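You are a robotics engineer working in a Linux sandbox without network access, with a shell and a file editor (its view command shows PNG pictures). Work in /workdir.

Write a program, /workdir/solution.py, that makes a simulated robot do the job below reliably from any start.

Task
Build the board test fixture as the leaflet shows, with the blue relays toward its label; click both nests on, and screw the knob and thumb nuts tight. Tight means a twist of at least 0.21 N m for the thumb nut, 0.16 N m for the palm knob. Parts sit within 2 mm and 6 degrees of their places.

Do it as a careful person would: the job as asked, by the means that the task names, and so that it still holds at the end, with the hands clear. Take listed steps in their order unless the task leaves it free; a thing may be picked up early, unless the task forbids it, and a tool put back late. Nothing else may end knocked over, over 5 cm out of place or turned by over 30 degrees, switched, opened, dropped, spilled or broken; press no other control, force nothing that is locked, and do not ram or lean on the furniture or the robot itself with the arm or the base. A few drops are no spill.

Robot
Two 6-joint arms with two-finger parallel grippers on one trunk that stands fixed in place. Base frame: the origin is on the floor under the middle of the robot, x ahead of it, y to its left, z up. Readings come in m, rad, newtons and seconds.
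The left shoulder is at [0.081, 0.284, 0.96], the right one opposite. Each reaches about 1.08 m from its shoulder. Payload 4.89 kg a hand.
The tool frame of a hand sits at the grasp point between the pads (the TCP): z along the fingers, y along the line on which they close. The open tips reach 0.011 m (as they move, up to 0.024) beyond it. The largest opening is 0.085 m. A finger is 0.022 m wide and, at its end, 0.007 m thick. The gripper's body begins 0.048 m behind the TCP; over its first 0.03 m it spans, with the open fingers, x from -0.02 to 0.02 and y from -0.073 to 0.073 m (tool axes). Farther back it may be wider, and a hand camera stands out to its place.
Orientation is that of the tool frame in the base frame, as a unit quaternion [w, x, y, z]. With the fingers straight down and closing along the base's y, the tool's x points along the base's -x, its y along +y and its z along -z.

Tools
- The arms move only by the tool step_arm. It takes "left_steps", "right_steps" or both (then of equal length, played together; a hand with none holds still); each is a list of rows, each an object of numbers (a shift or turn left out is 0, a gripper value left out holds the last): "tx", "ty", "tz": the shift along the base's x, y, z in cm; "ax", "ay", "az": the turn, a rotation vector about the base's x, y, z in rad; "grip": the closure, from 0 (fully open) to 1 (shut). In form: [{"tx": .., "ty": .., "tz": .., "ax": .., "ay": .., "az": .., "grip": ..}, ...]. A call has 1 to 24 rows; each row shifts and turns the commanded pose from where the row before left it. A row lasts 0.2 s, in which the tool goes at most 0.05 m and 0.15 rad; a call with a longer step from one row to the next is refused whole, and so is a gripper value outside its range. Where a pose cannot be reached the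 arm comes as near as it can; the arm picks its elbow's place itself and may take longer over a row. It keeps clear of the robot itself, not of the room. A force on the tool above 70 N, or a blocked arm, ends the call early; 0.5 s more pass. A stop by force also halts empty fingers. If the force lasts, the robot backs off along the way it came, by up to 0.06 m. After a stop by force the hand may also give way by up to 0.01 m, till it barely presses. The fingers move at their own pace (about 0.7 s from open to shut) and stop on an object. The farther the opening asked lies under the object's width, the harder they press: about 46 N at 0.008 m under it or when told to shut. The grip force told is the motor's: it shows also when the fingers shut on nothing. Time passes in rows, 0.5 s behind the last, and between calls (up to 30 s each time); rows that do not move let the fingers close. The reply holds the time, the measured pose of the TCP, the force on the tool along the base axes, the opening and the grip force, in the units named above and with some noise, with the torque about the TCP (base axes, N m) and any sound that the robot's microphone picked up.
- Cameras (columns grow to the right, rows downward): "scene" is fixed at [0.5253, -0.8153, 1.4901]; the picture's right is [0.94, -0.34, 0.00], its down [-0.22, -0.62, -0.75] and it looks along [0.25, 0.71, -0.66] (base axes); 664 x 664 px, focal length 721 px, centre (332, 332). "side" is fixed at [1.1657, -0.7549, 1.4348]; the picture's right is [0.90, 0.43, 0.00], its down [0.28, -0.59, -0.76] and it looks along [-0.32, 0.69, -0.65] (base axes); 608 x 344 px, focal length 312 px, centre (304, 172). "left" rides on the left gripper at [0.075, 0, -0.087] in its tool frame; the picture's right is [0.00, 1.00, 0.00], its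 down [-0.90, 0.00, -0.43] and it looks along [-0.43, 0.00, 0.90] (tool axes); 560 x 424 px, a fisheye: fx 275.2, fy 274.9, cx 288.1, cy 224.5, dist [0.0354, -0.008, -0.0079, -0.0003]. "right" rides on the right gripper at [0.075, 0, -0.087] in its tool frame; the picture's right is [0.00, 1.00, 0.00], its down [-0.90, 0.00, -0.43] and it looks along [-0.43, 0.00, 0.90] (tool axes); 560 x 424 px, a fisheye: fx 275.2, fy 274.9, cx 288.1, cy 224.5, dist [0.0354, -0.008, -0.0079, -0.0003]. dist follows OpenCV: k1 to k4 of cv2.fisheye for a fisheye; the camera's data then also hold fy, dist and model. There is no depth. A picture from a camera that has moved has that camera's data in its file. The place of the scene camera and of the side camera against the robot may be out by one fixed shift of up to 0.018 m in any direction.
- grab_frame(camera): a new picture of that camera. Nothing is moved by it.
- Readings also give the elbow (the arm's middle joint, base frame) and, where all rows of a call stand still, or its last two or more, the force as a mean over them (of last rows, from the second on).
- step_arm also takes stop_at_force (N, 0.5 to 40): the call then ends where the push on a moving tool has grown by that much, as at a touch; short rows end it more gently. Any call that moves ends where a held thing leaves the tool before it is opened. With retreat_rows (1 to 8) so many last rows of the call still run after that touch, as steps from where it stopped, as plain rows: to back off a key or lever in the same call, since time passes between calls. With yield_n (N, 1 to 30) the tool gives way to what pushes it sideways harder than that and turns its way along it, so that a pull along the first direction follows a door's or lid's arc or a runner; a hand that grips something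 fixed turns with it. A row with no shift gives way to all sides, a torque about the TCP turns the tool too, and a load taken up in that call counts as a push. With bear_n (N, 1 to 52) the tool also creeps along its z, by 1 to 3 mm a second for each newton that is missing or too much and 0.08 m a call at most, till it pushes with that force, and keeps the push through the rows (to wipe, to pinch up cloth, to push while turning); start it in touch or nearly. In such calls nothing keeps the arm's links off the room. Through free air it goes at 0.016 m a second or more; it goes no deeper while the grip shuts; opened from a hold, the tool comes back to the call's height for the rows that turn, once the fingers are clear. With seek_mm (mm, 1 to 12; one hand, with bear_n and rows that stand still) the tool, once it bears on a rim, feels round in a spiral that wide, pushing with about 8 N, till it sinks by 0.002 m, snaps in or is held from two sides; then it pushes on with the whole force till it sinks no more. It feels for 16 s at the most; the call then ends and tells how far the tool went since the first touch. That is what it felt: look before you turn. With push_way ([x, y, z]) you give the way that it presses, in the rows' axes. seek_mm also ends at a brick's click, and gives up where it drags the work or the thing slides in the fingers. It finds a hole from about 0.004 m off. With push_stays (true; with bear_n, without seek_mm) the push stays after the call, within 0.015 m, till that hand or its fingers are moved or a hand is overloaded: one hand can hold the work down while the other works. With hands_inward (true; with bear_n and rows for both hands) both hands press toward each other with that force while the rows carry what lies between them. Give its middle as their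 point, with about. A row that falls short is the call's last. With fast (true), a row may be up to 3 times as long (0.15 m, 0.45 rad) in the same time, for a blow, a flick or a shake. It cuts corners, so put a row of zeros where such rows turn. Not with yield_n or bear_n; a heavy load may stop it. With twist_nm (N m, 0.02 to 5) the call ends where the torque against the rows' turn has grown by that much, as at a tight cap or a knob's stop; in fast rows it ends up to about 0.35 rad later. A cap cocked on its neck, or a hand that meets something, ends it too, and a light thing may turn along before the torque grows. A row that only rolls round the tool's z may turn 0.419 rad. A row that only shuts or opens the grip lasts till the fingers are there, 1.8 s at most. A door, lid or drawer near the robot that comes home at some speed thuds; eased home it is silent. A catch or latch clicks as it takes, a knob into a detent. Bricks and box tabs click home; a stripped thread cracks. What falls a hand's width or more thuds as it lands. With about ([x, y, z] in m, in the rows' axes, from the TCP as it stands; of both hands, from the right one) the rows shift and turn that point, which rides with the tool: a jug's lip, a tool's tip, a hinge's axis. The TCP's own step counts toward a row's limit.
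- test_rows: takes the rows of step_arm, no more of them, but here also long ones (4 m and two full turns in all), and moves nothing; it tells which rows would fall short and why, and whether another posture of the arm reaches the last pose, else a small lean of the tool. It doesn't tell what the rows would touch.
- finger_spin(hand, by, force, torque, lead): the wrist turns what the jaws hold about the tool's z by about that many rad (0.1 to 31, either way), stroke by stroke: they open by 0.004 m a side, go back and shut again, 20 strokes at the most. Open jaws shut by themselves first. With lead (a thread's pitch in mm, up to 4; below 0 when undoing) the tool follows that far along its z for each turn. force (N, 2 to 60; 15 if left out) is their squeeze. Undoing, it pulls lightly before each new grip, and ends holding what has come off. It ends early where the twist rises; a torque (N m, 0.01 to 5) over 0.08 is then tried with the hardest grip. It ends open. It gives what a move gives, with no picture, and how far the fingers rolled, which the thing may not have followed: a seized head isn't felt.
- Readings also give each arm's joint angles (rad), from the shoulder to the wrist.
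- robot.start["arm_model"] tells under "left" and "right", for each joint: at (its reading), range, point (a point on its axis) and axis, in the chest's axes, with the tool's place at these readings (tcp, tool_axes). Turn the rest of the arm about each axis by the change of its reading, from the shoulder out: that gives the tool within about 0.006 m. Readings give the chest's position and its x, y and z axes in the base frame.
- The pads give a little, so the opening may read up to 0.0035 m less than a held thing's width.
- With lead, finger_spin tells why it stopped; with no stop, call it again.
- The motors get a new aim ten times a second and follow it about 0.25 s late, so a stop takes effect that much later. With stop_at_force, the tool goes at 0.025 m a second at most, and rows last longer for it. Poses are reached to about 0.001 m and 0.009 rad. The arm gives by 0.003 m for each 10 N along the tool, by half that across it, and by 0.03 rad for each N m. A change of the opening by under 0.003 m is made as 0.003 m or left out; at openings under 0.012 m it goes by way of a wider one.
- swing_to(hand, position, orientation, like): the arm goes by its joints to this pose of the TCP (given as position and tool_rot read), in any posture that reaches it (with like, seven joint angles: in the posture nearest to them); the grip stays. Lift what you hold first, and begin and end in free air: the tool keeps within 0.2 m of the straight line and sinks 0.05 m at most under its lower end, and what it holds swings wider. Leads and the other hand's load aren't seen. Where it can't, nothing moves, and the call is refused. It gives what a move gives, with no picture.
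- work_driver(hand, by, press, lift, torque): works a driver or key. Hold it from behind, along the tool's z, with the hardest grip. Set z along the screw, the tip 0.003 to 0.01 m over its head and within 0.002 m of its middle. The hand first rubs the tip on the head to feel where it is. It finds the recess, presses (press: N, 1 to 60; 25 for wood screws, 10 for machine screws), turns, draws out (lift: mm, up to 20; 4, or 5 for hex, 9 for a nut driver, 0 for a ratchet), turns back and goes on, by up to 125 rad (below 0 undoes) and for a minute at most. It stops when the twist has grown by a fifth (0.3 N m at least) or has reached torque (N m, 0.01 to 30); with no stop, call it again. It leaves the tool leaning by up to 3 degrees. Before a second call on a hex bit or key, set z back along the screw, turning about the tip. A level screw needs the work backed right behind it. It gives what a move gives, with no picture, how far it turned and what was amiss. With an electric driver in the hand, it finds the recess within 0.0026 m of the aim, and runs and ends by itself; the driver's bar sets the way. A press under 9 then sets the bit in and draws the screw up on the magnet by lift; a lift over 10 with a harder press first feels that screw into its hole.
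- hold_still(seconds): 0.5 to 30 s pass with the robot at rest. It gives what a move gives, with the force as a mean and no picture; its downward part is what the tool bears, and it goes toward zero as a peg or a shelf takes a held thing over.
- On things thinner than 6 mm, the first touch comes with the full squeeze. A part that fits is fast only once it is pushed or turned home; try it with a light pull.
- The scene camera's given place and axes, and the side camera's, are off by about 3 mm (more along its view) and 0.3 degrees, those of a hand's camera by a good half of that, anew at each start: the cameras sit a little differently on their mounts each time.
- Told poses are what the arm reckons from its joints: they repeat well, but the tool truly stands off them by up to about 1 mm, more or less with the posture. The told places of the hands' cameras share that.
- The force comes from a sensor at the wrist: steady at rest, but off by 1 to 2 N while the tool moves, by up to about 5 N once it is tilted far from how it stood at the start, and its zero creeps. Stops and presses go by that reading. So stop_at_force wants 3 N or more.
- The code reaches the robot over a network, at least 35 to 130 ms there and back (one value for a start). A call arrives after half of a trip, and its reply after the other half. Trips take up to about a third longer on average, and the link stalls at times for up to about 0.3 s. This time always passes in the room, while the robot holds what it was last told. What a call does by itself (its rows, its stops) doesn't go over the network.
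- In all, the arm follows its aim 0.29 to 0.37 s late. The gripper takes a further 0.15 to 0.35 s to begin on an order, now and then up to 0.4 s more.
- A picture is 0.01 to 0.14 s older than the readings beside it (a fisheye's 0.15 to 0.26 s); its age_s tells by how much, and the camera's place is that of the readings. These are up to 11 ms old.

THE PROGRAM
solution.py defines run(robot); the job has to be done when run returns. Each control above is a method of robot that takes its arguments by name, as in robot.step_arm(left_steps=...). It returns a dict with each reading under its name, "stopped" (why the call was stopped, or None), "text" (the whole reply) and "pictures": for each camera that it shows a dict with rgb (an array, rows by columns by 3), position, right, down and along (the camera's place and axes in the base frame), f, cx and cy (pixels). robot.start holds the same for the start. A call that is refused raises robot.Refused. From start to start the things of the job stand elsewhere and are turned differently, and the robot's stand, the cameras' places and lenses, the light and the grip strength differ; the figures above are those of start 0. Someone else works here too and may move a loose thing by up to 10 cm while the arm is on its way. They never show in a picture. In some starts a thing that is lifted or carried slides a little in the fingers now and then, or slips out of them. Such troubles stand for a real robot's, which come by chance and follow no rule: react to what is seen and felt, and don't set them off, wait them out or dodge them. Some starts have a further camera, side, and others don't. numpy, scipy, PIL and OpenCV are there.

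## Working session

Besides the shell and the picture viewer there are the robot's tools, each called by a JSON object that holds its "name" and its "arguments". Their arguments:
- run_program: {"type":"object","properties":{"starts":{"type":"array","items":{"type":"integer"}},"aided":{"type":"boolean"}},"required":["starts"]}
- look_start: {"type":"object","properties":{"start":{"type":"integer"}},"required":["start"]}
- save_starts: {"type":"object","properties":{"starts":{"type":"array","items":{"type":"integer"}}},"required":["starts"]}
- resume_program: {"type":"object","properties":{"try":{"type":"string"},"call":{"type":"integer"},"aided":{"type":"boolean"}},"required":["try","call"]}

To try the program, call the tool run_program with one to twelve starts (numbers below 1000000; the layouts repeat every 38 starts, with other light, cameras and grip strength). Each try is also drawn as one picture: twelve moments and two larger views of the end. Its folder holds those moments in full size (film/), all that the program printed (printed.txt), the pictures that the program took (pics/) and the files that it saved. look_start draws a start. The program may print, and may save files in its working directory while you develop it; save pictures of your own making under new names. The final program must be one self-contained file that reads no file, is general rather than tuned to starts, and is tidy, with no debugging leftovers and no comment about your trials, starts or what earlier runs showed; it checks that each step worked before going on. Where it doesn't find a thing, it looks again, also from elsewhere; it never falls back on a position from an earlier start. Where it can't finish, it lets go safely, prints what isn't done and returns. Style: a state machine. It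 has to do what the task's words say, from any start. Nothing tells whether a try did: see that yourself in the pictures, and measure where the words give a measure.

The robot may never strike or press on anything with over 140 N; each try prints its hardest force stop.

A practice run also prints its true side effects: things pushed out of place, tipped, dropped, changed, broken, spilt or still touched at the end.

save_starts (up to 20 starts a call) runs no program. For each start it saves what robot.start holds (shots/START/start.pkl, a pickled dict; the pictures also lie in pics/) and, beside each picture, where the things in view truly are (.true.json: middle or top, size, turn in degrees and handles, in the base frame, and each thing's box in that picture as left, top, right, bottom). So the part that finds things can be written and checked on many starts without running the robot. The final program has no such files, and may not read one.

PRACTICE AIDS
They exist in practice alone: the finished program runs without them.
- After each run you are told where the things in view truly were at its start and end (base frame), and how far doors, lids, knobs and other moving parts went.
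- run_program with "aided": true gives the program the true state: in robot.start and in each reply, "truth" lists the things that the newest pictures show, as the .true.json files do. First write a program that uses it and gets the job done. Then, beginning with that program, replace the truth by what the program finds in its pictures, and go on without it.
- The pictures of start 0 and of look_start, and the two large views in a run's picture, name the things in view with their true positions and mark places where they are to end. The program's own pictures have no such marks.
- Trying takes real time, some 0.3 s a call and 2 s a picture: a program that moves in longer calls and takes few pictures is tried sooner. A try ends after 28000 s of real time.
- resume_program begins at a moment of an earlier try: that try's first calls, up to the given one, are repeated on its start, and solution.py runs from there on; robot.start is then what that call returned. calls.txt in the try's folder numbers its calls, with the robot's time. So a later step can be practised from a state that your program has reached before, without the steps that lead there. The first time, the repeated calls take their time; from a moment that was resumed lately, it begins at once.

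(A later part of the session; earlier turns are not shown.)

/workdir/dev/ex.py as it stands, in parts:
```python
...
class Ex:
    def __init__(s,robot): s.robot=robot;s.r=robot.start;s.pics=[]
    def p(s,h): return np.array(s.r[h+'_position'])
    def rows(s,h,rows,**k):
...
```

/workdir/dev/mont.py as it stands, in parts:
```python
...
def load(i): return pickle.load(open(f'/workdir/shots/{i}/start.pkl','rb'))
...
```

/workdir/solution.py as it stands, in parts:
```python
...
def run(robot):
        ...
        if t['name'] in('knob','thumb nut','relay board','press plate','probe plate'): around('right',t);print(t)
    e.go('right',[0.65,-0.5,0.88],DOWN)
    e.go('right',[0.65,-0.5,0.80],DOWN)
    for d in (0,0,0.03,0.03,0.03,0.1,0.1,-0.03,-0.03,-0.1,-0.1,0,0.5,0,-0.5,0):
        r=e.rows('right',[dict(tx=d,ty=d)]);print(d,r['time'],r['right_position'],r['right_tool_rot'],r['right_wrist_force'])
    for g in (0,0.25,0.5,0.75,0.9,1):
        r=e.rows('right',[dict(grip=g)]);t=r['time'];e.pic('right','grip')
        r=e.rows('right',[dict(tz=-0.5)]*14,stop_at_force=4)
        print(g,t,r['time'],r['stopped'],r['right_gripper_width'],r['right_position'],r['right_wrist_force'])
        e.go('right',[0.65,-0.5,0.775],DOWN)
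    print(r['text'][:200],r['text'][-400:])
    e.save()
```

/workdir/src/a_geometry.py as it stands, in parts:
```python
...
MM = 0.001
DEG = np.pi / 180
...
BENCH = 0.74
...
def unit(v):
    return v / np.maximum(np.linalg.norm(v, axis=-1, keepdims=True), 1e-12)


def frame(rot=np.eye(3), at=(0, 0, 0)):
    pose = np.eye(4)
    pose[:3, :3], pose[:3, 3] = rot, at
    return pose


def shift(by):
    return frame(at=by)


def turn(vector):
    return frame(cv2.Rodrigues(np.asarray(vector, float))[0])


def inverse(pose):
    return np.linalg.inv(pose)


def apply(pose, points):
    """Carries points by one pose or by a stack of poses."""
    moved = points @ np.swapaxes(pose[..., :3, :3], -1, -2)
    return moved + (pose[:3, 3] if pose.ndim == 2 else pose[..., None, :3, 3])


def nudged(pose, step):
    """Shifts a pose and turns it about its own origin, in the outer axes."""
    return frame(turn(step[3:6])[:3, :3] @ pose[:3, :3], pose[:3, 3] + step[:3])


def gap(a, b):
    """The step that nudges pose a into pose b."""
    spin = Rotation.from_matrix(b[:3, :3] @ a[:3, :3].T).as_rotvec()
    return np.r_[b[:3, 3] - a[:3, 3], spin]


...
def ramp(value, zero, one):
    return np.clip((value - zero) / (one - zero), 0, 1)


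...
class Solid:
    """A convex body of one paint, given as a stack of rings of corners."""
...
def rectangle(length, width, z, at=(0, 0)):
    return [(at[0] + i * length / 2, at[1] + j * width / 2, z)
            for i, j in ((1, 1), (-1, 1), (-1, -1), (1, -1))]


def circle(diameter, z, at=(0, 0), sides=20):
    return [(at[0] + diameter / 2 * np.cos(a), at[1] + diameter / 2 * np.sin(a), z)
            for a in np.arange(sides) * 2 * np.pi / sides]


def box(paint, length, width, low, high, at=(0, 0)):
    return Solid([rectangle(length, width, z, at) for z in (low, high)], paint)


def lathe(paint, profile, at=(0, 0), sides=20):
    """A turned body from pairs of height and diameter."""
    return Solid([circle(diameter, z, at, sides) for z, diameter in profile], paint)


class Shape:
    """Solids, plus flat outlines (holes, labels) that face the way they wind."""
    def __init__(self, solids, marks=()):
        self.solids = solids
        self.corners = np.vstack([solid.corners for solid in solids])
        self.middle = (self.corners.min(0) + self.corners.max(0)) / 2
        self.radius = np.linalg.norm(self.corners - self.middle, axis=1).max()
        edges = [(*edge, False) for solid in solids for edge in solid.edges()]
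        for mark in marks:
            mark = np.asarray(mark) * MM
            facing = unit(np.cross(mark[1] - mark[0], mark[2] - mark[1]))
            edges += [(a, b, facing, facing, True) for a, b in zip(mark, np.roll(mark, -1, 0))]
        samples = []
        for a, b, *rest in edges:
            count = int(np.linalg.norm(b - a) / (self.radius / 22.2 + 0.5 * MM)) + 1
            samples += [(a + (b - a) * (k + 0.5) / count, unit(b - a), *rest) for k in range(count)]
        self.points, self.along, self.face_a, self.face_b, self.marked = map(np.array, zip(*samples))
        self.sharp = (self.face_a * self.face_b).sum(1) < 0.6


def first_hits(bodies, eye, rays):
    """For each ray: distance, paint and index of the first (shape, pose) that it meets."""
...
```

View /workdir/v/a.png

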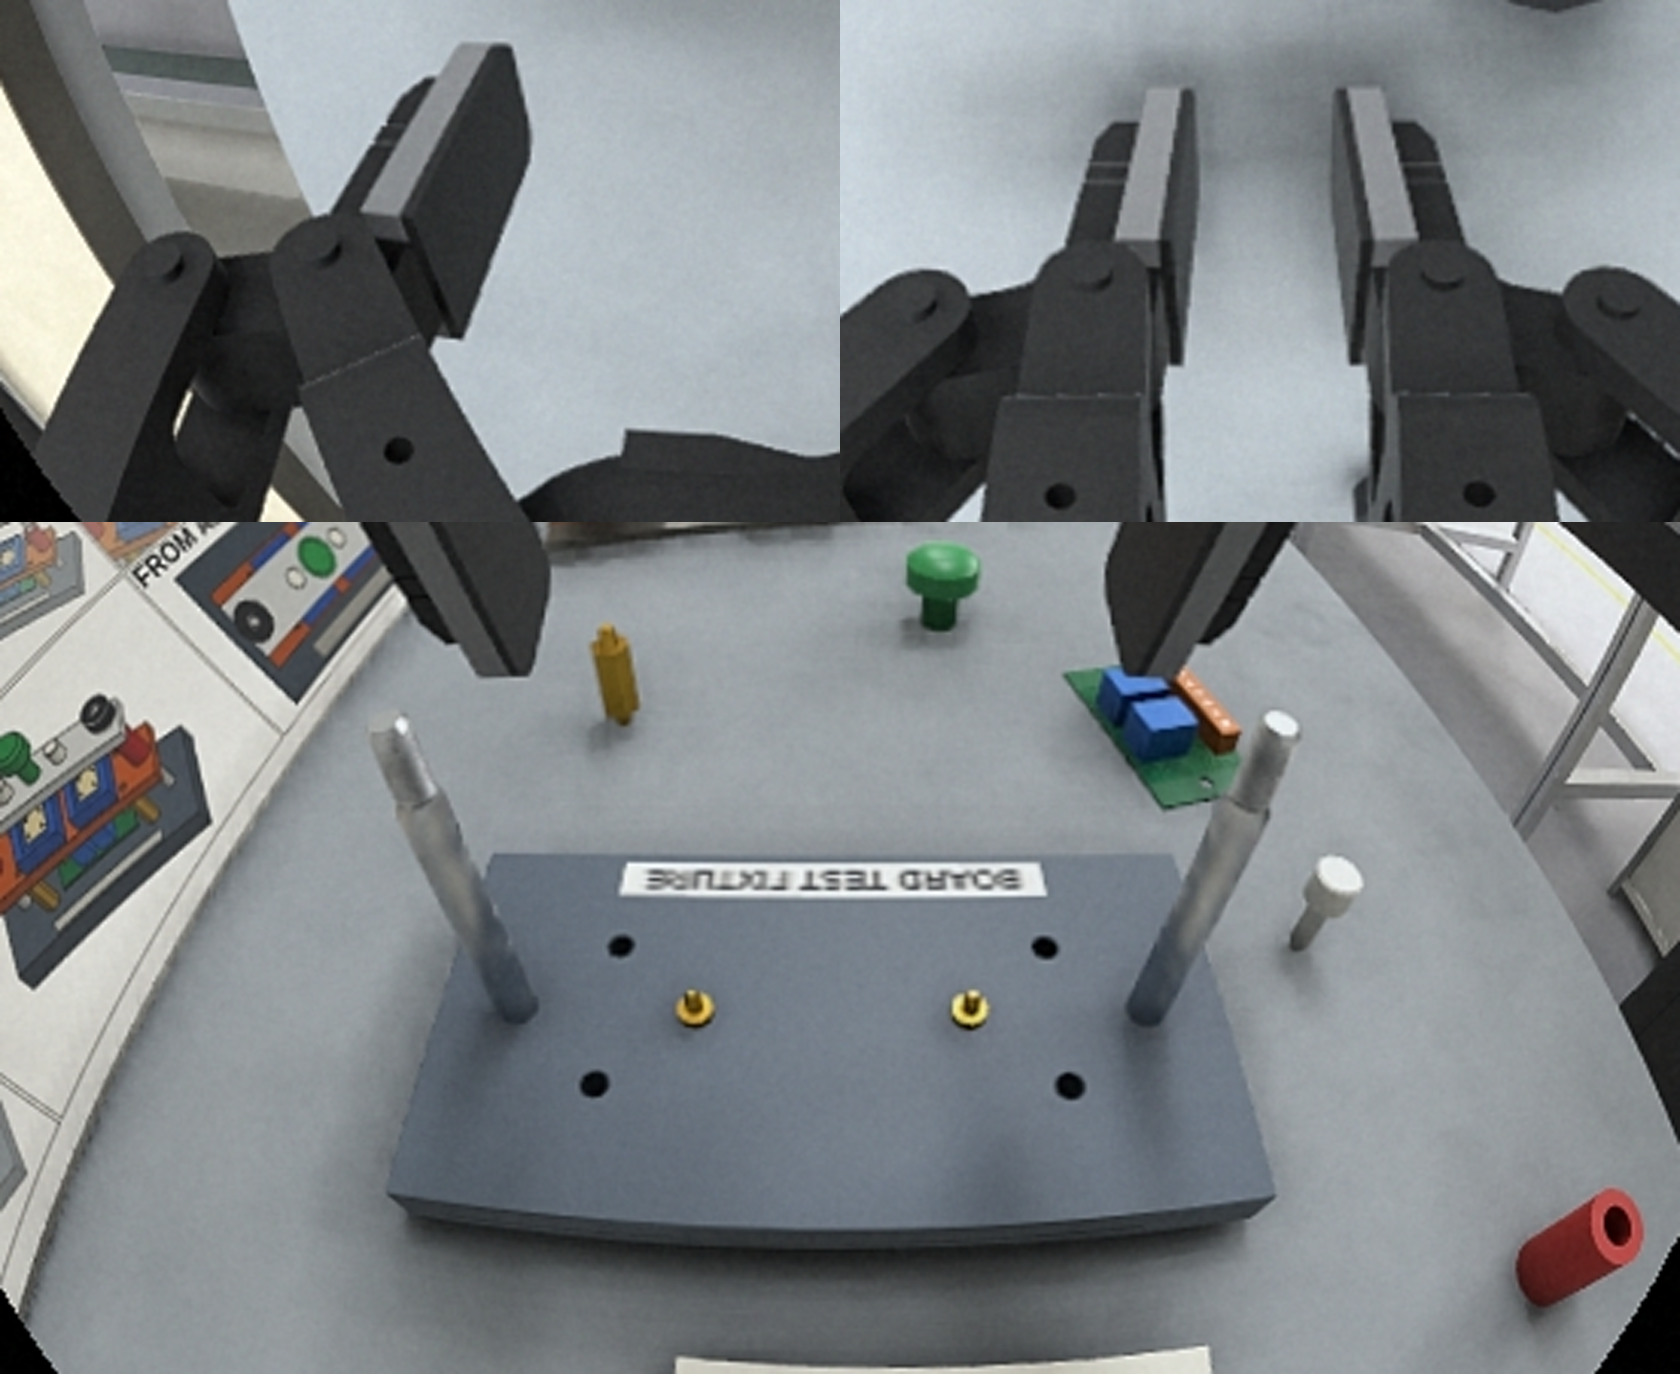

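```bash
cd /workdir; cat > src/c_view.py <<'E'


# ---------------------------------------------------------------- pictures

MOUNT = frame(np.array([[0, -0.90283, -0.43], [1, 0, 0], [0, -0.43, 0.90283]]), (0.0748, 0, -0.0872))


def sample(image, pixels):
    """Bilinear look-up of an image at an array of (column, row) pairs."""
    grid = pixels.reshape(len(pixels), -1, 2).astype(np.float32)
    values = cv2.remap(image, grid, None, cv2.INTER_LINEAR, borderMode=cv2.BORDER_REPLICATE)
    return values.reshape(pixels.shape[:-1] + image.shape[2:])


class View:
    """One picture of a hand camera, with its colours taken relative to the bench's grey."""

    def __init__(self, picture, tool, mount, width):
        self.tool, self.width = tool, width
        self.pose = tool @ mount
        self.eye = self.pose[:3, 3]
        self.hand_body = (hand_shape(width), tool)
        self.focal = np.array([picture["f"], picture["fy"]])
        self.centre = np.array([picture["cx"], picture["cy"]])
        self.angles = np.linspace(0, 1.45, 300)
        self.radii = self.angles * np.polyval([*picture["dist"][::-1], 1], self.angles ** 2)
        self.rgb = np.asarray(picture["rgb"])
        self.size = np.array(self.rgb.shape[1::-1])
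        self.open = self._open_area()
        self.colour = (self.rgb.astype(np.float32) + 2) / self._bench_grey()
        red, green, blue = cv2.split(self.colour)
        self.contrast = cv2.merge([(red + green + blue) / 3, red - green, blue - green])
        self.paints = {}

    def _open_area(self):
        """The pixels inside the lens's circle that the hand does not cover."""
        columns, rows = np.meshgrid(*map(np.arange, self.size))
        inside = np.hypot(columns - self.centre[0], rows - self.centre[1]) < 1.04 * self.focal[0]
        return inside & (cv2.dilate(self.drawn(*self.hand_body), np.ones((5, 5))) == 0)

    def _bench_grey(self):
        """The commonest colour of the picture."""
        smooth = cv2.blur(self.rgb.astype(np.float32), (3, 3))[::4, ::4]
        logs = np.log(smooth[self.open[::4, ::4]] + 2)
        tones = np.c_[(logs[:, 0] - logs[:, 1]) / 0.025, (logs[:, 2] - logs[:, 1]) / 0.025, logs[:, 1] / 0.3]
        alike = np.abs(tones[::37, None] - tones[None]).max(-1) < 1
        return np.exp(np.median(logs[alike[alike.sum(1).argmax()]], axis=0))

    def project(self, points):
        local = (points - self.eye) @ self.pose[:3, :3]
        off_axis = np.hypot(local[..., 0], local[..., 1]) + 1e-12
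        radius = np.interp(np.arctan2(off_axis, local[..., 2]), self.angles, self.radii)
        return self.centre + self.focal * local[..., :2] * (radius / off_axis)[..., None]

    def rays(self, pixels):
        flat = (pixels - self.centre) / self.focal
        angle = np.interp(np.linalg.norm(flat, axis=-1, keepdims=True), self.radii, self.angles)
        return np.concatenate([unit(flat) * np.sin(angle), np.cos(angle)], -1) @ self.pose[:3, :3].T

    def at_height(self, pixels, height):
        rays = self.rays(pixels)
        return self.eye + rays * (height - self.eye[2]) / np.minimum(rays[..., 2:], -1e-3)

    def in_frame(self, pixels, border=4):
        inside = ((pixels > border) & (pixels < self.size - 1 - border)).all(-1)
        return inside & (np.linalg.norm(pixels - self.centre, axis=-1) < 1.04 * self.focal[0] - border)

    def shows(self, points):
        pixels = self.project(points)
        cells = np.clip(np.rint(pixels).astype(int), 0, self.size - 1)
        return self.in_frame(pixels) & self.open[cells[..., 1], cells[..., 0]]

    def scale(self, point):
        """Pixels for each metre at a point."""
        return self.focal[0] / np.linalg.norm(point - self.eye)

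    def drawn(self, shape, pose, corner=(0, 0), size=None):
        """The silhouette of a body, in the whole picture or in a window of it."""
        mask = np.zeros(tuple(self.size if size is None else size)[::-1], np.uint8)
        for solid in shape.solids:
            pixels = np.rint((self.project(apply(pose, solid.corners)) - corner) * 8).astype(np.int32)
            cv2.fillConvexPoly(mask, cv2.convexHull(pixels), 1, shift=3)
        return mask

    def paint(self, name):
        """How much each pixel looks like a paint, from 0 to 1."""
        if name not in self.paints:
            red, green, blue = cv2.split(cv2.GaussianBlur(self.colour, (0, 0), 0.7))
            self.paints[name] = (paint_likeness(name, red, green, blue, self.open) * 255).astype(np.uint8)
        return self.paints[name]


def paint_likeness(name, red, green, blue, open_area):
    top = np.maximum(np.maximum(red, green), blue) + 0.08
    warm, yellow = (red - green) / top, (green - blue) / top
    if name == "red":
        return ramp(warm, 0.2, 0.45) * ramp(yellow, 0.15, 0.08)
    if name == "orange":
        return ramp(warm, 0.25, 0.4) * ramp(yellow, 0.06, 0.13)
    if name == "brass":
        return ramp(yellow, 0.17, 0.33) * ramp(warm, 0, 0.08) * ramp(warm - yellow, 0.08, 0)
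    if name == "green":
        return ramp(-warm, 0.12, 0.3) * ramp(yellow, 0.03, 0.15)
    if name == "blue":
        return ramp(-yellow, 0.13, 0.28) * ramp(-warm, 0.05, 0.13)
    if name == "slate":
        return ramp(-warm - yellow, 0.04, 0.11) * ramp(-yellow, 0.3, 0.2)
    if name == "beige":
        return ramp(yellow, 0.08, 0.18) * ramp(yellow, 0.5, 0.38) * ramp(warm, 0.02, 0.07) * ramp(warm, 0.3, 0.2)
    if name == "cream":
        return ramp(warm + yellow, 0.05, 0.12) * ramp(warm + yellow, 0.45, 0.3)
    plain = ramp(np.abs(warm) + np.abs(yellow), 0.3, 0.2)
    if name == "black":
        return ramp(top, 0.75, 0.5) * plain
    return ramp(green, 1.05, 1.3) * plain


# ---------------------------------------------------------------- fitting a shape to pictures

def seen_edges(view, shape, pose, others):
    """The edge points that a view shows: index, paint on either side, and weight."""
    points = apply(pose, shape.points)
    to_eye = unit(apply(inverse(pose), view.eye) - shape.points)
    front_a, front_b = (shape.face_a * to_eye).sum(1), (shape.face_b * to_eye).sum(1)
    outline = front_a * front_b < 0
    inner = (shape.sharp | shape.marked) & (np.minimum(front_a, front_b) > 0.2)
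    index = np.flatnonzero((outline | inner) & view.in_frame(view.project(points)))
    pixels, normals = edge_pixels(view, shape, pose, index)
    rays = view.rays(np.concatenate([pixels, pixels - 2 * normals, pixels + 2 * normals]))
    hits = first_hits([(shape, pose), *others], view.eye, rays)
    depth, paint, owner = (values.reshape(3, -1) for values in hits)
    distance = np.linalg.norm(points[index] - view.eye, axis=1)
    crowded = ((owner[1:] > 0) & (depth[1:] < distance - 4 * MM)).any(0)
    seen = (depth[0] > distance - 0.6 * MM) & ~crowded
    paint = np.where((owner[1:] == 0) & (paint[1] != paint[2]), paint[1:], "")
    weight = np.where((paint != "").any(0) | shape.marked[index], 1.0, 0.3)
    seen &= ~np.isin(paint, UNTRACKED).any(0) & ~np.isin(shape.paint[index], UNTRACKED)
    return index[seen], paint[:, seen], weight[seen]


def edge_pixels(view, shape, pose, index):
    points = shape.points[index]
    pixels = view.project(apply(pose, points))
    along = unit(view.project(apply(pose, points + 1e-4 * shape.along[index])) - pixels)
    return pixels, along[:, ::-1] * (1, -1)


def edge_offsets(view, pixels, normals, paints, reach):
    """How far along its normal each edge lies in the picture, and how plain it is there."""
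    half = int(2 * reach) + 4
    steps = np.arange(-half, half + 1) * 0.5
    line = pixels[:, None] + steps[:, None] * normals[:, None]
    beside = (normals[:, ::-1] * (1, -1))[:, None]
    profile = sum(sample(view.contrast, line + k * beside) for k in (-1, 0, 1)) / 3
    change = profile[:, 4:] + profile[:, 3:-1] - profile[:, 1:-3] - profile[:, :-4]
    slope = np.linalg.norm(change, axis=-1)[:, 1:-1] / 3
    likeness = np.zeros(line.shape[:2])
    for side, sign in zip(paints, (1, -1)):
        for name in set(side) - {""}:
            likeness[side == name] += sign / 255 * sample(view.paint(name), line[side == name])
    agrees = np.clip(likeness[:, :-8] - likeness[:, 8:], -0.2, 1)
    before, here, after = slope[:, :-2], slope[:, 1:-1], slope[:, 2:]
    steps = steps[4:-4]
    plain = here ** 2 / (here ** 2 + 0.025 ** 2) * ((here >= before) & (here > after))
    merit = plain * here ** 0.3 * (0.35 + agrees) * np.exp(-0.7 * (steps / reach) ** 2)
    best = np.arange(len(pixels)), merit.argmax(1)
    bend = np.minimum(before[best] + after[best] - 2 * here[best], -1e-6)
    return steps[best[1]] + np.clip(0.25 * (before[best] - after[best]) / bend, -0.3, 0.3), plain[best]


def leeway(shifts, turns, axes=np.eye(3)):
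    """The weight of a prior pose that may be off by so many mm and degrees along given axes."""
    basis = np.kron(np.eye(2), axes)
    spread = np.r_[np.multiply(shifts, MM), np.multiply(turns, DEG)]
    return basis @ np.diag(spread ** -2.0) @ basis.T


FREE = leeway((20, 20, 20), (30, 30, 30))
LEVEL = leeway((20, 20, 0.5), (0.1, 0.1, 30))


def fit(shape, pose, views, prior=LEVEL, search=4 * MM, others=(), anchor=None, with_hand=True):
    """Moves a pose until the shape's edges lie on the pictures' edges."""
    anchor = pose if anchor is None else anchor
    edges, bloom = {}, 0.0
    for stage, share in enumerate((1, 0.7, 0.45, 0.25, 0.1, 0)):
        rows, offsets, weights, tolerances = [], [], [], []
        for view in views:
            if stage % 2 == 0:
                edges[view] = seen_edges(view, shape, pose, [view.hand_body] * with_hand + list(others))
            index, paints, weight = edges[view]
            if len(index) < 3:
                continue
            reach = np.clip(share * search * view.scale(pose[:3, 3]), 1.5, 40)
            pixels, normals = edge_pixels(view, shape, pose, index)
            offset, plain = edge_offsets(view, pixels, normals, paints, reach)
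            points = apply(pose, shape.points[index])
            pull = ((view.project(points[:, None] + 1e-5 * np.eye(3)) - pixels[:, None])
                    * normals[:, None]).sum(-1) / 1e-5
            outward = (paints[0] != "") * 1.0 - (paints[1] != "")
            rows.append(np.c_[pull, np.cross(points - pose[:3, 3], pull), outward])
            offsets.append(offset - bloom * outward)
            weights.append(weight * plain * min(1, 60 / weight.sum()) / 0.5 ** 2)
            tolerances.append(np.full(len(index), 0.2 + 0.25 * reach))
        if not rows:
            break
        rows, offsets, weights, tolerances = map(np.concatenate, (rows, offsets, weights, tolerances))
        stiffness = np.pad(prior, (0, 1))
        stiffness[6, 6] = 0.15 ** -2 if share < 0.2 else 1e6
        back, step = np.r_[gap(pose, anchor), -bloom], np.zeros(7)
        for slack in (3, 2, 1, 1):
            weighted = rows.T * weights / (1 + ((offsets - rows @ step) / (slack * tolerances)) ** 2) ** 2
            step = np.linalg.solve(weighted @ rows + stiffness, weighted @ offsets + stiffness @ back)
        pose, bloom = nudged(pose, step), bloom + step[6]
    return pose
E
python3 - <<'E'
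import re
s=open('/workdir/src/a_geometry.py').read()
s=s.replace("edges = [(*edge, False) for solid","edges = [(*edge, solid.paint) for solid").replace("facing, facing, True)",'facing, facing, "mark")').replace("self.face_b, self.marked = map(np.array, zip(*samples))",'self.face_b, self.paint = map(np.array, zip(*samples))\n        self.marked = self.paint == "mark"')
open('/workdir/src/a_geometry.py','w').write(s)
E
cat > src/b_models.py <<'E'


UNTRACKED = ("steel", "link")


def tip_length(width):
    """How far the finger tips reach beyond the TCP at an opening."""
    return np.sqrt(0.0575 ** 2 - (width / 2 - 0.0057) ** 2) - 0.0334


def link(corners, half_width):
    """A flat piece of the gripper from its outline in the tool's y and z."""
    outline = cv2.convexHull(np.array(corners, np.float32))[:, 0]
    return Solid([[(x, y, z) for y, z in outline] for x in (-half_width, half_width)], "link")


def hand_shape(width):
    return _hand_shape(round(width / MM, 1))


@lru_cache(64)
def _hand_shape(opening):
    half, tip = opening / 2, tip_length(opening * MM) / MM
    solids = [box("link", 40, 84, -82, -66)]
    for side in (1, -1):
        def rounded(*joints):
            return [(side * (y + r * np.cos(a)), z + r * np.sin(a))
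                    for y, z, r in joints for a in np.arange(8) * np.pi / 4]

        pad = (0, side * (half + 3.7))
        knuckle, heel = (half + 7.5, tip - 44.5, 6.5), (half + 25.5, tip - 51, 5.5)
        swing = np.arcsin((half - 5.7) / 57.5) - 0.7
        crank = (30.6 + 31.8 * np.cos(swing + 0.13), -84 - 31.8 * np.sin(swing + 0.13), 6)
        solids += [Solid([rectangle(length, 7.4, z, pad) for z, length in ((tip - 37.5, 22), (tip - 3, 22), (tip, 17))], "black"),
                   link([(side * (half + y), tip - z) for y, z in ((7.4, 11), (11, 11), (14, 17), (14, 44), (7.4, 44))], 7.5),
                   link(rounded(knuckle, heel), 13.5),
                   link(rounded(knuckle, (13.2, -77.9, 6.5)), 19.5),
                   link(rounded(heel, crank), 13.5)]
    return Shape(solids)
E
cat > dev/lib.py <<'E'
import glob,pickle,json,time,sys
for _f in sorted(glob.glob('/workdir/src/*.py')): exec(compile(open(_f).read(),_f,'exec'))
np.set_printoptions(precision=2,suppress=True,linewidth=170)
def told(p): return frame(Rotation.from_matrix(np.c_[p['right'],p['down'],p['along']]).as_matrix(),p['position'])
def truth(i):
    T={}
    for c in ['scene','left','right','side']:
        for t in json.load(open(f'/workdir/shots/{i%38}/pics/000_{c}.true.json'))['things']: T[(t['name'],tuple(t['centre']))]=t
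    return list(T.values())
def overlay(view,bodies,size=420,others=None,pad=8,box=None,hand=True,text=''):
    pts=[]
    for k,(s,p) in enumerate(bodies):
        idx,pa,w=seen_edges(view,s,p,[view.hand_body]*hand+(others if others is not None else bodies[:k]+bodies[k+1:]))
        pts.append(np.c_[view.project(apply(p,s.points[idx])),w])
    pts=np.vstack(pts) if pts else np.zeros((0,3))
    if box is None:
        c=np.clip(view.project(apply(bodies[0][1],bodies[0][0].corners)),0,view.size)
        lo,hi=c.min(0)-pad,c.max(0)+pad;m=(lo+hi)/2;r=(hi-lo).max()/2;box=(*(m-r),*(m+r))
    sc=size/(box[2]-box[0])
    im=cv2.warpAffine(view.rgb,np.array([[sc,0,-sc*box[0]],[0,sc,-sc*box[1]]]),(size,int(round(sc*(box[3]-box[1])))),flags=cv2.INTER_CUBIC)
    for x,y,w in pts: cv2.circle(im,(int((x-box[0])*sc*8),int((y-box[1])*sc*8)),8 if sc>1.5 else 4,(255,0,255) if w==1 else (0,255,255),-1,cv2.LINE_AA,3)
    cv2.putText(im,text,(4,14),0,.45,(255,255,0),1)
    return im
def save(ims,cols=4,f='/workdir/v/a.png'):
    ims=list(ims);H=max(i.shape[0] for i in ims);W=max(i.shape[1] for i in ims)
    ims=[np.pad(i,((0,H-i.shape[0]),(0,W-i.shape[1]),(0,0))) for i in ims]
    while len(ims)%cols: ims.append(ims[0]*0)
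    cv2.imwrite(f,np.vstack([np.hstack(ims[i:i+cols]) for i in range(0,len(ims),cols)])[...,::-1])
E
cat > dev/meas.py <<'E'
from lib import *
from scipy.optimize import least_squares
def views_of(P,ids,mount):
    return [View(P[i]['pic'],told(P[i]['pic'])@inverse(MOUNT),mount,P[i]['read'][P[i]['hand']+'_gripper_width']) for i in ids]
def bundle(make,par,pose,views,free_mount=False,zsig=0.3,reaches=(6,4,3,2,1.5,1.5),others=(),psig=2.):
    keys=list(par);x=np.array([par[k] for k in keys],float);x0=x.copy();p0=pose.copy()
    mount=inverse(views[0].tool)@views[0].pose
    for reach in reaches:
        sh=make(**dict(zip(keys,x)));ds=[]
        for j in range(len(x)):
            for e in(1e-3,-1e-3):
                s2=make(**dict(zip(keys,x+np.eye(len(x))[j]*e)))
                if len(s2.points)==len(sh.points): ds.append((s2.points-sh.points)/e);break
        ds=np.array(ds).reshape(len(x),-1,3) if len(x) else np.zeros((0,len(sh.points),3));obs=[]
        for v in views:
            idx,pa,w=seen_edges(v,sh,pose,[v.hand_body,*others]);px,n=edge_pixels(v,sh,pose,idx);o,pl=edge_offsets(v,px,n,pa,reach)
            obs.append((idx,px+n*o[:,None],n,np.sqrt(w*pl)))
        def res(y):
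            ps=nudged(pose,y[:6]*1e-3);m=nudged(mount,y[6:12]*1e-3);out=[];dx=y[12:12+len(x)];dv=y[12+len(x):].reshape(-1,3)
            for v,(idx,t,n,w),d in zip(views,obs,dv):
                v.pose=v.tool@m;v.eye=v.pose[:3,3]+d*1e-3
                out.append(((v.project(apply(ps,sh.points[idx]+np.tensordot(dx,ds[:,idx],1)))-t)*n).sum(1)*w)
            g=gap(p0,ps)*1e3
            out+=[[g[2]/zsig,g[3]/1,g[4]/1,g[5]/300],(x+dx-x0)/psig*.3,dv.ravel()/.3,gap(MOUNT,m)*1e3/np.array([5,5,5,5,5,5]) if free_mount else y[6:12]*100]
            return np.concatenate(out)
        y=least_squares(res,np.zeros(12+len(x)+3*len(views)),loss='soft_l1',f_scale=max(.3,reach/4),max_nfev=25).x;r=res(y)
        pose=nudged(pose,y[:6]*1e-3);mount=nudged(mount,y[6:12]*1e-3);x=x+y[12:12+len(x)]
    print(make.__name__,'mad %.2f'%np.median(abs(r)),'pose',pose[:3,3]*1e3,gap(np.eye(4),pose)[3:]/DEG,{k:round(float(v),2) for k,v in zip(keys,x)}, gap(MOUNT,mount)*1e3 if free_mount else '')
    return make(**dict(zip(keys,x))),pose,mount
def at(x,y,yaw,z=BENCH): return shift((x,y,z))@turn(Z*yaw*DEG)
E
cat > dev/meas1.py <<'E'
from meas import *
P=pickle.load(open('runs/004_start11/pics.pkl','rb'))
def base(h=12,px=73,pd=10,ph=87,td=8,lx=31,sd=8,sh=15,nd=3.6,nh=21,hx=52,hy=19,hd=6.6,ll=110,lw=13,ly=-39):
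    S=[box('slate',190,100,0,h)]
    for k in(1,-1): S+=[lathe('white',[(h,pd),(ph,pd)],(k*px,0)),lathe('white',[(ph,td),(103,td)],(k*px,0)),lathe('brass',[(h,sd),(sh,sd)],(k*lx,0)),lathe('brass',[(sh,nd),(nh,nd)],(k*lx,0))]
    return Shape(S,[circle(hd,h,(i*hx,j*hy)) for i in(1,-1) for j in(1,-1)]+[rectangle(ll,lw,h,(0,ly))])
import inspect
def df(f): return {k:v.default for k,v in inspect.signature(f).parameters.items()}
ims=[]
V=views_of(P,range(15,20),MOUNT)
s,p,ML=bundle(base,df(base),at(.796,.081,-1),V,True,reaches=(8,6,4,3,2,1.5,1.5));ims+=[overlay(v,[(s,p)],560) for v in V[:2]]
def probe(px=73,pd=11,hx=52,hy=19,hd=6.6,wx=22,wl=14,ww=20,t=8):
    return Shape([box('orange',170,58,0,t)],[circle(hd,t,(i*hx,j*hy)) for i in(1,-1) for j in(1,-1)]+[circle(pd,t,(i*px,0)) for i in(1,-1)]+[rectangle(wl,ww,t,(i*wx,0)) for i in(1,-1)])
def press(px=73,pd=11,hx=26,hd=7,t=10,sd=8):
    return Shape([box('white',170,40,0,t),lathe('black',[(t,sd),(19,sd)])],[circle(hd,t,(i*hx,0)) for i in(1,-1)]+[circle(pd,t,(i*px,0)) for i in(1,-1)])
def board(t=1.6,hx=31,hd=4.6,rx=10,ry=-9,rl=15,rw=19,rh=16.6,ty=14,tl=42,tw=8,th=11.6,hy=0):
    return Shape([box('green',76,44,0,t),box('orange',tl,tw,t,th,(0,ty))]+[box('blue',rl,rw,t,rh,(i*rx,ry)) for i in(1,-1)],[circle(hd,t,(i*hx,hy)) for i in(1,-1)])
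V=views_of(P,(20,21,22,32,34),MOUNT)
s,p,MR=bundle(board,df(board),at(.676,-.044,104),V,True);ims+=[overlay(v,[(s,p)],560) for v in V[:2]]
V=views_of(P,(23,24,25),MR)
s,p,_=bundle(probe,df(probe),at(.909,-.265,-82,.76),V);ims+=[overlay(v,[(s,p)],560) for v in V[:1]]
V=views_of(P,(26,27,28),MR)
s,p,_=bundle(press,df(press),at(.82,-.278,-82,.76),V);ims+=[overlay(v,[(s,p)],560) for v in V[:1]]
pickle.dump((ML,MR),open('dev/m11.pkl','wb'))
save(ims,3)
E
time python3 dev/meas1.py
```

```text
base mad 0.15 pose [795.45  82.13 739.98] [ 0.01  0.18 -0.86] {'h': 16.23, 'px': 74.31, 'pd': 9.89, 'ph': 84.78, 'td': 6.12, 'lx': 31.15, 'sd': 7.83, 'sh': 19.42, 'nd': 7.96, 'nh': 19.44, 'hx': 52.2, 'hy': 19.07, 'hd': 6.46, 'll': 110.72, 'lw': 11.25, 'ly': -41.11} [ 0.5  -0.16  0.73 -1.51  2.84 -0.44]
board mad 0.18 pose [676.22 -44.39 740.04] [  0.02  -0.04 103.58] {'t': 0.44, 'hx': 30.82, 'hd': 4.31, 'rx': 9.92, 'ry': -8.97, 'rl': 14.65, 'rw': 19.52, 'rh': 15.7, 'ty': 15.43, 'tl': 39.58, 'tw': 8.81, 'th': 11.32, 'hy': 0.09} [-2.52 -0.13  3.88 -0.94  1.23  0.78]
probe mad 0.10 pose [ 909.72 -265.83  758.87] [ -0.06   0.08 -82.11] {'px': 74.0, 'pd': 10.64, 'hx': 52.0, 'hy': 19.0, 'hd': 6.75, 'wx': 24.89, 'wl': 12.2, 'ww': 20.43, 't': 7.98} 
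press mad 0.13 pose [ 820.73 -278.15  759.02] [  0.03   0.04 -82.08] {'px': 73.92, 'pd': 10.61, 'hx': 25.97, 'hd': 7.42, 't': 8.01, 'sd': 6.15} 
real	0m11.828s
user	0m17.697s
sys	0m0.355s
```

View /workdir/v/a.png

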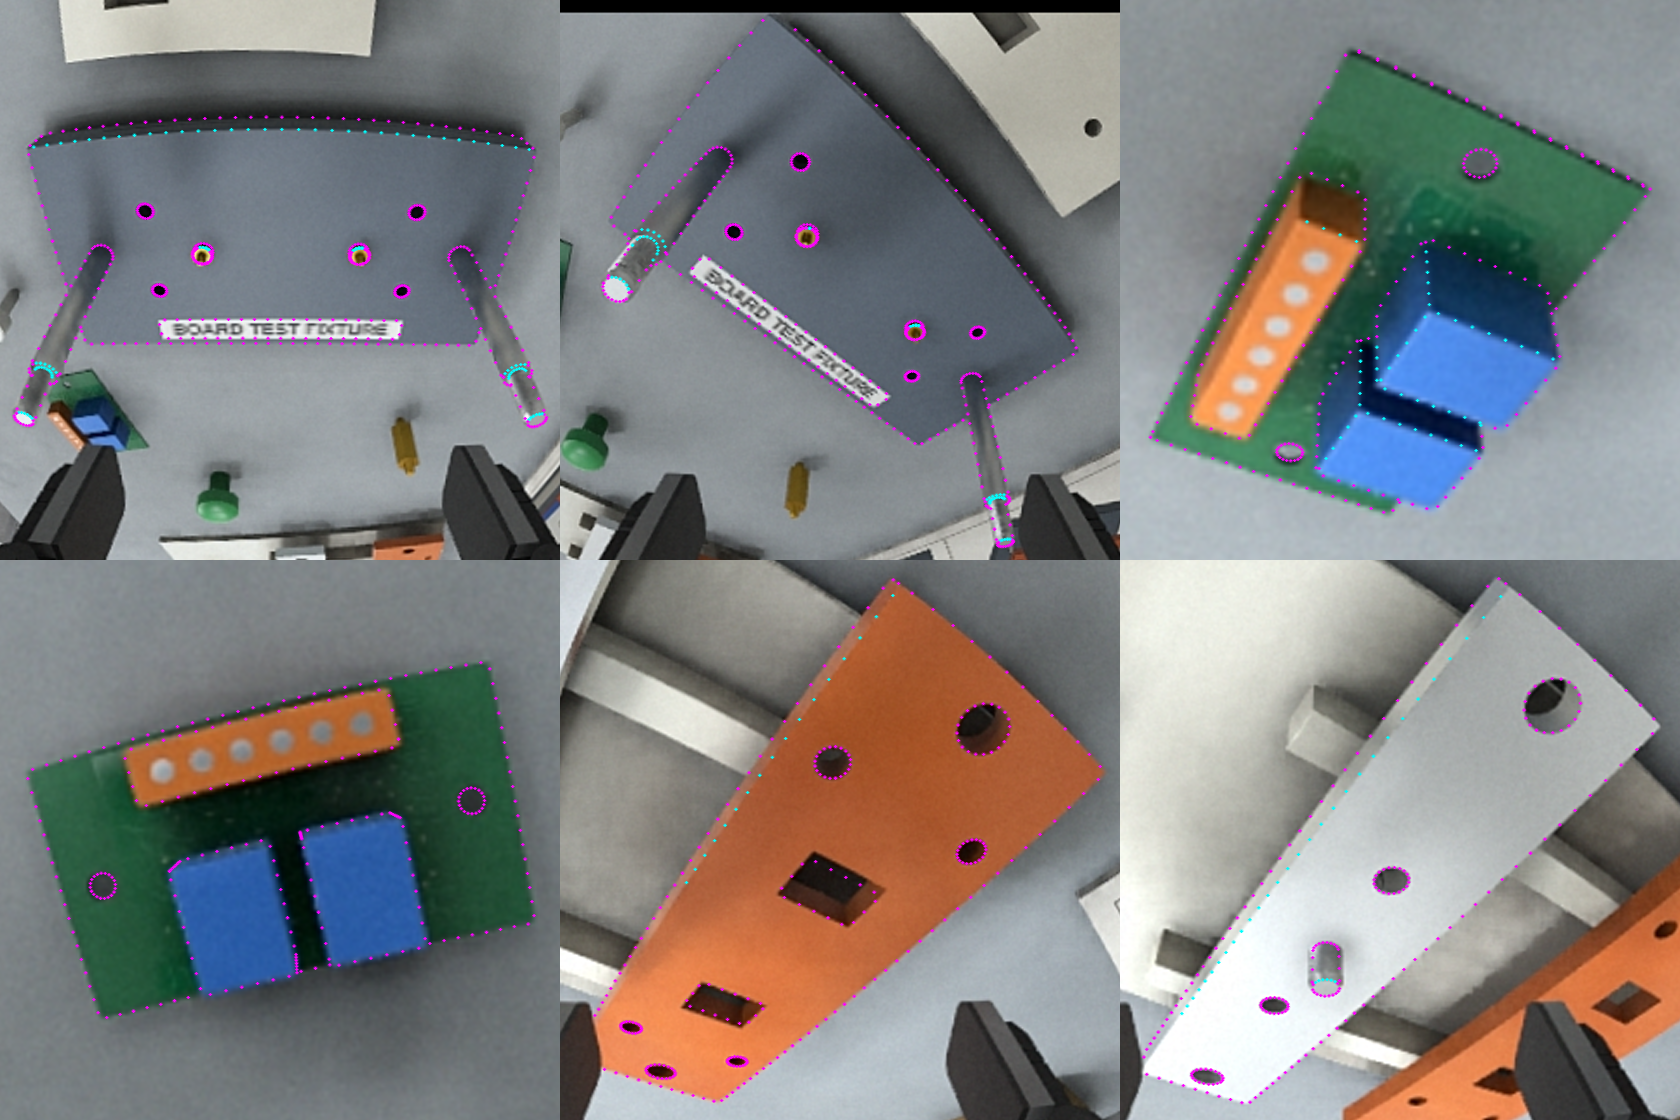

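```bash
cd /workdir; cat > dev/meas2.py <<'E'
from meas import *
import inspect
def df(f): return {k:v.default for k,v in inspect.signature(f).parameters.items()}
P=pickle.load(open('runs/004_start11/pics.pkl','rb'));ML,MR=pickle.load(open('dev/m11.pkl','rb'))
ims=[]
def base(ph=85,sh=19,nd=3.8,nh=25):
    S=[box('slate',190,100,0,16)];h=16
    for k in(1,-1): S+=[lathe('white',[(h,10),(ph-1,10),(ph,8.4)],(k*74,0)),lathe('white',[(ph,6),(103,6)],(k*74,0)),lathe('brass',[(h,8),(sh,8)],(k*31,0)),lathe('black',[(sh,nd),(nh,nd)],(k*31,0))]
    return Shape(S,[circle(6.5,h,(i*52,j*19)) for i in(1,-1) for j in(1,-1)]+[rectangle(110,11,h,(0,-41))])
V=views_of(P,range(15,20),ML)
s,p,ML=bundle(base,df(base),at(.7955,.082,-.86),V,True,reaches=(2,1.5,1.5,1.5))
c=V[0].project(apply(p,np.array([.031,0,.02])));ims+=[overlay(V[0],[(s,p)],280,box=(*(c-16),*(c+16)))]
def probe(wx=23,wl=16.4,ww=20.4,t=8):
    return Shape([box('orange',170,58,0,t)],[circle(6.7,t,(i*52,j*19)) for i in(1,-1) for j in(1,-1)]+[circle(10.6,t,(i*74,0)) for i in(1,-1)]+[rectangle(wl,ww,t,(i*wx,0)) for i in(1,-1)])
V=views_of(P,(23,24,25,26,27,28),MR)
s,p,MR=bundle(probe,df(probe),at(.9097,-.2658,-82.1,.76),V,True,reaches=(4,2,1.5,1.5),zsig=.1)
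def board(t=1.6,hx=31,hd=4.4,rx=10,ry=-9,rl=15,rw=19,rh=16.6,ty=15.5,tl=40,tw=9,th=11.6):
    return Shape([box('green',76,44,0,t),box('orange',tl,tw,t,th,(0,ty))]+[box('blue',rl,rw,t,rh,(i*rx,ry)) for i in(1,-1)],[circle(hd,t,(i*hx,0)) for i in(1,-1)])
def pillar(d=13.86,a=7,b=33,sd=6,c=1.5,td=4):
    return Shape([lathe('brass',[(a,d),(b,d)],sides=6),lathe('brass',[(0,td),(c,sd),(a,sd)]),lathe('brass',[(b,sd),(40-c,sd),(40,td)])])
def sleeve(d=20,h=30,hd=10.8): return Shape([lathe('red',[(0,d),(h,d)])],[circle(hd,h)])
def block(l=20,w=28,a=10,b=16,fl=16,fw=20,c=1):
    return Shape([box('beige',l,w,a,b),Solid([rectangle(fl-2*c,fw-2*c,0),rectangle(fl,fw,1.5),rectangle(fl,fw,a)],'beige')])
def pin(d=14,a=22,sd=7,td=4,c=3,e=.6): return Shape([lathe('white',[(a,d),(32-e,d),(32,d-2*e)]),lathe('white',[(0,td),(c,sd),(a,sd)])])
def nest(l=40,w=54,h=11,rl=28,rw=42): return Shape([box('blue',l,w,0,h)],[rectangle(rl,rw,h)])
def nut(d=28,a=4,h=15,cd=16,hd=8): return Shape([lathe('black',[(a,d),(h,d)],sides=12),lathe('black',[(0,cd),(a,cd)])],[circle(hd,h)])
def knob(d=30,a=18,b=28,h=32,td=14,nd=15): return Shape([lathe('green',[(a,d),(b,d),(h,td)],sides=12),lathe('green',[(0,nd),(a,nd)])])
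for f,ids,M,ps in((board,(20,21,22,32,34),MR,at(.676,-.044,104)),(pillar,(0,1,2,3,4,5,7),ML,at(.62,.313,-102)),(pillar,(15,16,17),ML,at(.868,-.048,144)),(sleeve,(0,1,2,3,4,5),ML,at(.601,.277,6)),(block,(2,4,5,6,7,8),ML,at(.675,.352,80)),(pin,(9,10,11),ML,at(.823,.415,0)),(nest,(13,14,10),ML,at(.928,.448,-111)),(nut,(29,),MR,at(.637,-.362,-70)),(knob,(32,33,34,20,21),MR,at(.7448,-.1078,0)),(knob,(15,16,17),ML,at(.7448,-.1078,0))):
    V=views_of(P,ids,M)
    if f is knob: ps=fit(knob(),ps,V,search=12*MM)
    s,p,_=bundle(f,df(f),ps,V,reaches=(4,3,2,1.5,1.5));ims+=[overlay(v,[(s,p)],280) for v in (V[0],V[-1])]
save(ims,6)
pickle.dump((ML,MR),open('dev/m11.pkl','wb'))
for M,ids in((ML,(0,1,2,4)),(MR,(29,31,35,36,37,38,39))):
  for i in ids:
    v=views_of(P,[i],M)[0];p=fit(*v.hand_body,[v],leeway((5,5,5),(.01,.01,.01)),with_hand=False);print(i,v.width,(inverse(v.tool)@p)[:3,3]*1e3)
E
time python3 dev/meas2.py
```

```text
base mad 0.22 pose [795.42  82.12 739.98] [ 0.01  0.2  -0.85] {'ph': 84.75, 'sh': 18.89, 'nd': 2.47, 'nh': 24.83} [ 0.05 -0.2   1.12 -1.7   5.21 -0.71]
probe mad 0.09 pose [ 909.16 -265.69  760.  ] [ -0.05   0.1  -82.09] {'wx': 24.17, 'wl': 18.15, 'ww': 20.4, 't': 7.96} [-1.73 -0.11  2.59 -1.57 -1.32  0.4 ]
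board mad 0.15 pose [675.8  -44.31 740.57] [  0.02  -0.05 103.62] {'t': 0.96, 'hx': 31.06, 'hd': 4.73, 'rx': 9.96, 'ry': -9.0, 'rl': 14.7, 'rw': 19.59, 'rh': 15.98, 'ty': 15.46, 'tl': 39.73, 'tw': 8.87, 'th': 11.52} 
pillar mad 0.18 pose [619.52 313.54 739.78] [ -0.05  -0.03 -74.93] {'d': 13.77, 'a': 6.53, 'b': 33.06, 'sd': 6.05, 'c': 1.95, 'td': 3.78} 
pillar mad 0.16 pose [867.23 -46.65 738.85] [  0.    -0.   165.25] {'d': 13.16, 'a': 6.68, 'b': 33.16, 'sd': 5.53, 'c': 1.45, 'td': 2.34} 
sleeve mad 0.09 pose [599.79 277.61 740.  ] [0.02 0.24 4.71] {'d': 19.98, 'h': 30.13, 'hd': 10.53} 
block mad 0.11 pose [673.95 352.6  739.87] [ 0.01 -0.   79.8 ] {'l': 19.77, 'w': 27.61, 'a': 10.21, 'b': 16.9, 'fl': 13.65, 'fw': 19.62, 'c': 0.02} 
pin mad 0.13 pose [821.98 415.91 739.95] [ 0.    0.   -3.42] {'d': 13.96, 'a': 21.66, 'sd': 7.2, 'td': 4.34, 'c': 5.6, 'e': 0.93} 
nest mad 0.12 pose [926.55 449.08 740.07] [  -0.01    0.01 -110.92] {'l': 39.72, 'w': 53.57, 'h': 10.52, 'rl': 25.81, 'rw': 45.13} 
nut mad 0.08 pose [ 637.24 -362.95  740.  ] [ -0.     0.   -70.37] {'d': 27.98, 'a': 4.43, 'h': 14.56, 'cd': 16.0, 'hd': 8.44} 
knob mad 0.15 pose [ 750.57 -113.51  739.51] [-0.01  0.04  6.97] {'d': 29.64, 'a': 18.88, 'b': 28.37, 'h': 31.4, 'td': 22.72, 'nd': 14.7} 
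knob mad 0.12 pose [ 749.8  -112.05  738.66] [-0.    0.02  8.76] {'d': 29.7, 'a': 19.13, 'b': 28.32, 'h': 32.32, 'td': 17.63, 'nd': 14.45} 
0 0.0852 [-0.45 -0.22 -0.76]
1 0.0852 [-0.48 -0.21 -0.73]
2 0.0852 [-0.45 -0.2  -0.77]
4 0.0852 [-0.43 -0.21 -0.76]
29 0.0852 [-0.07  0.49 -0.29]
31 0.0852 [-0.06  0.5  -0.33]
35 0.0852 [-0.1   0.45 -0.28]
36 0.0644 [-0.22  0.49 -0.06]
37 0.0423 [ 0.15  0.44 -0.31]
38 0.0213 [-0.93  0.47  0.63]
39 0.0083 [ 3.07  0.39 -5.57]
real	0m23.758s
user	0m33.128s
sys	0m0.710s
```

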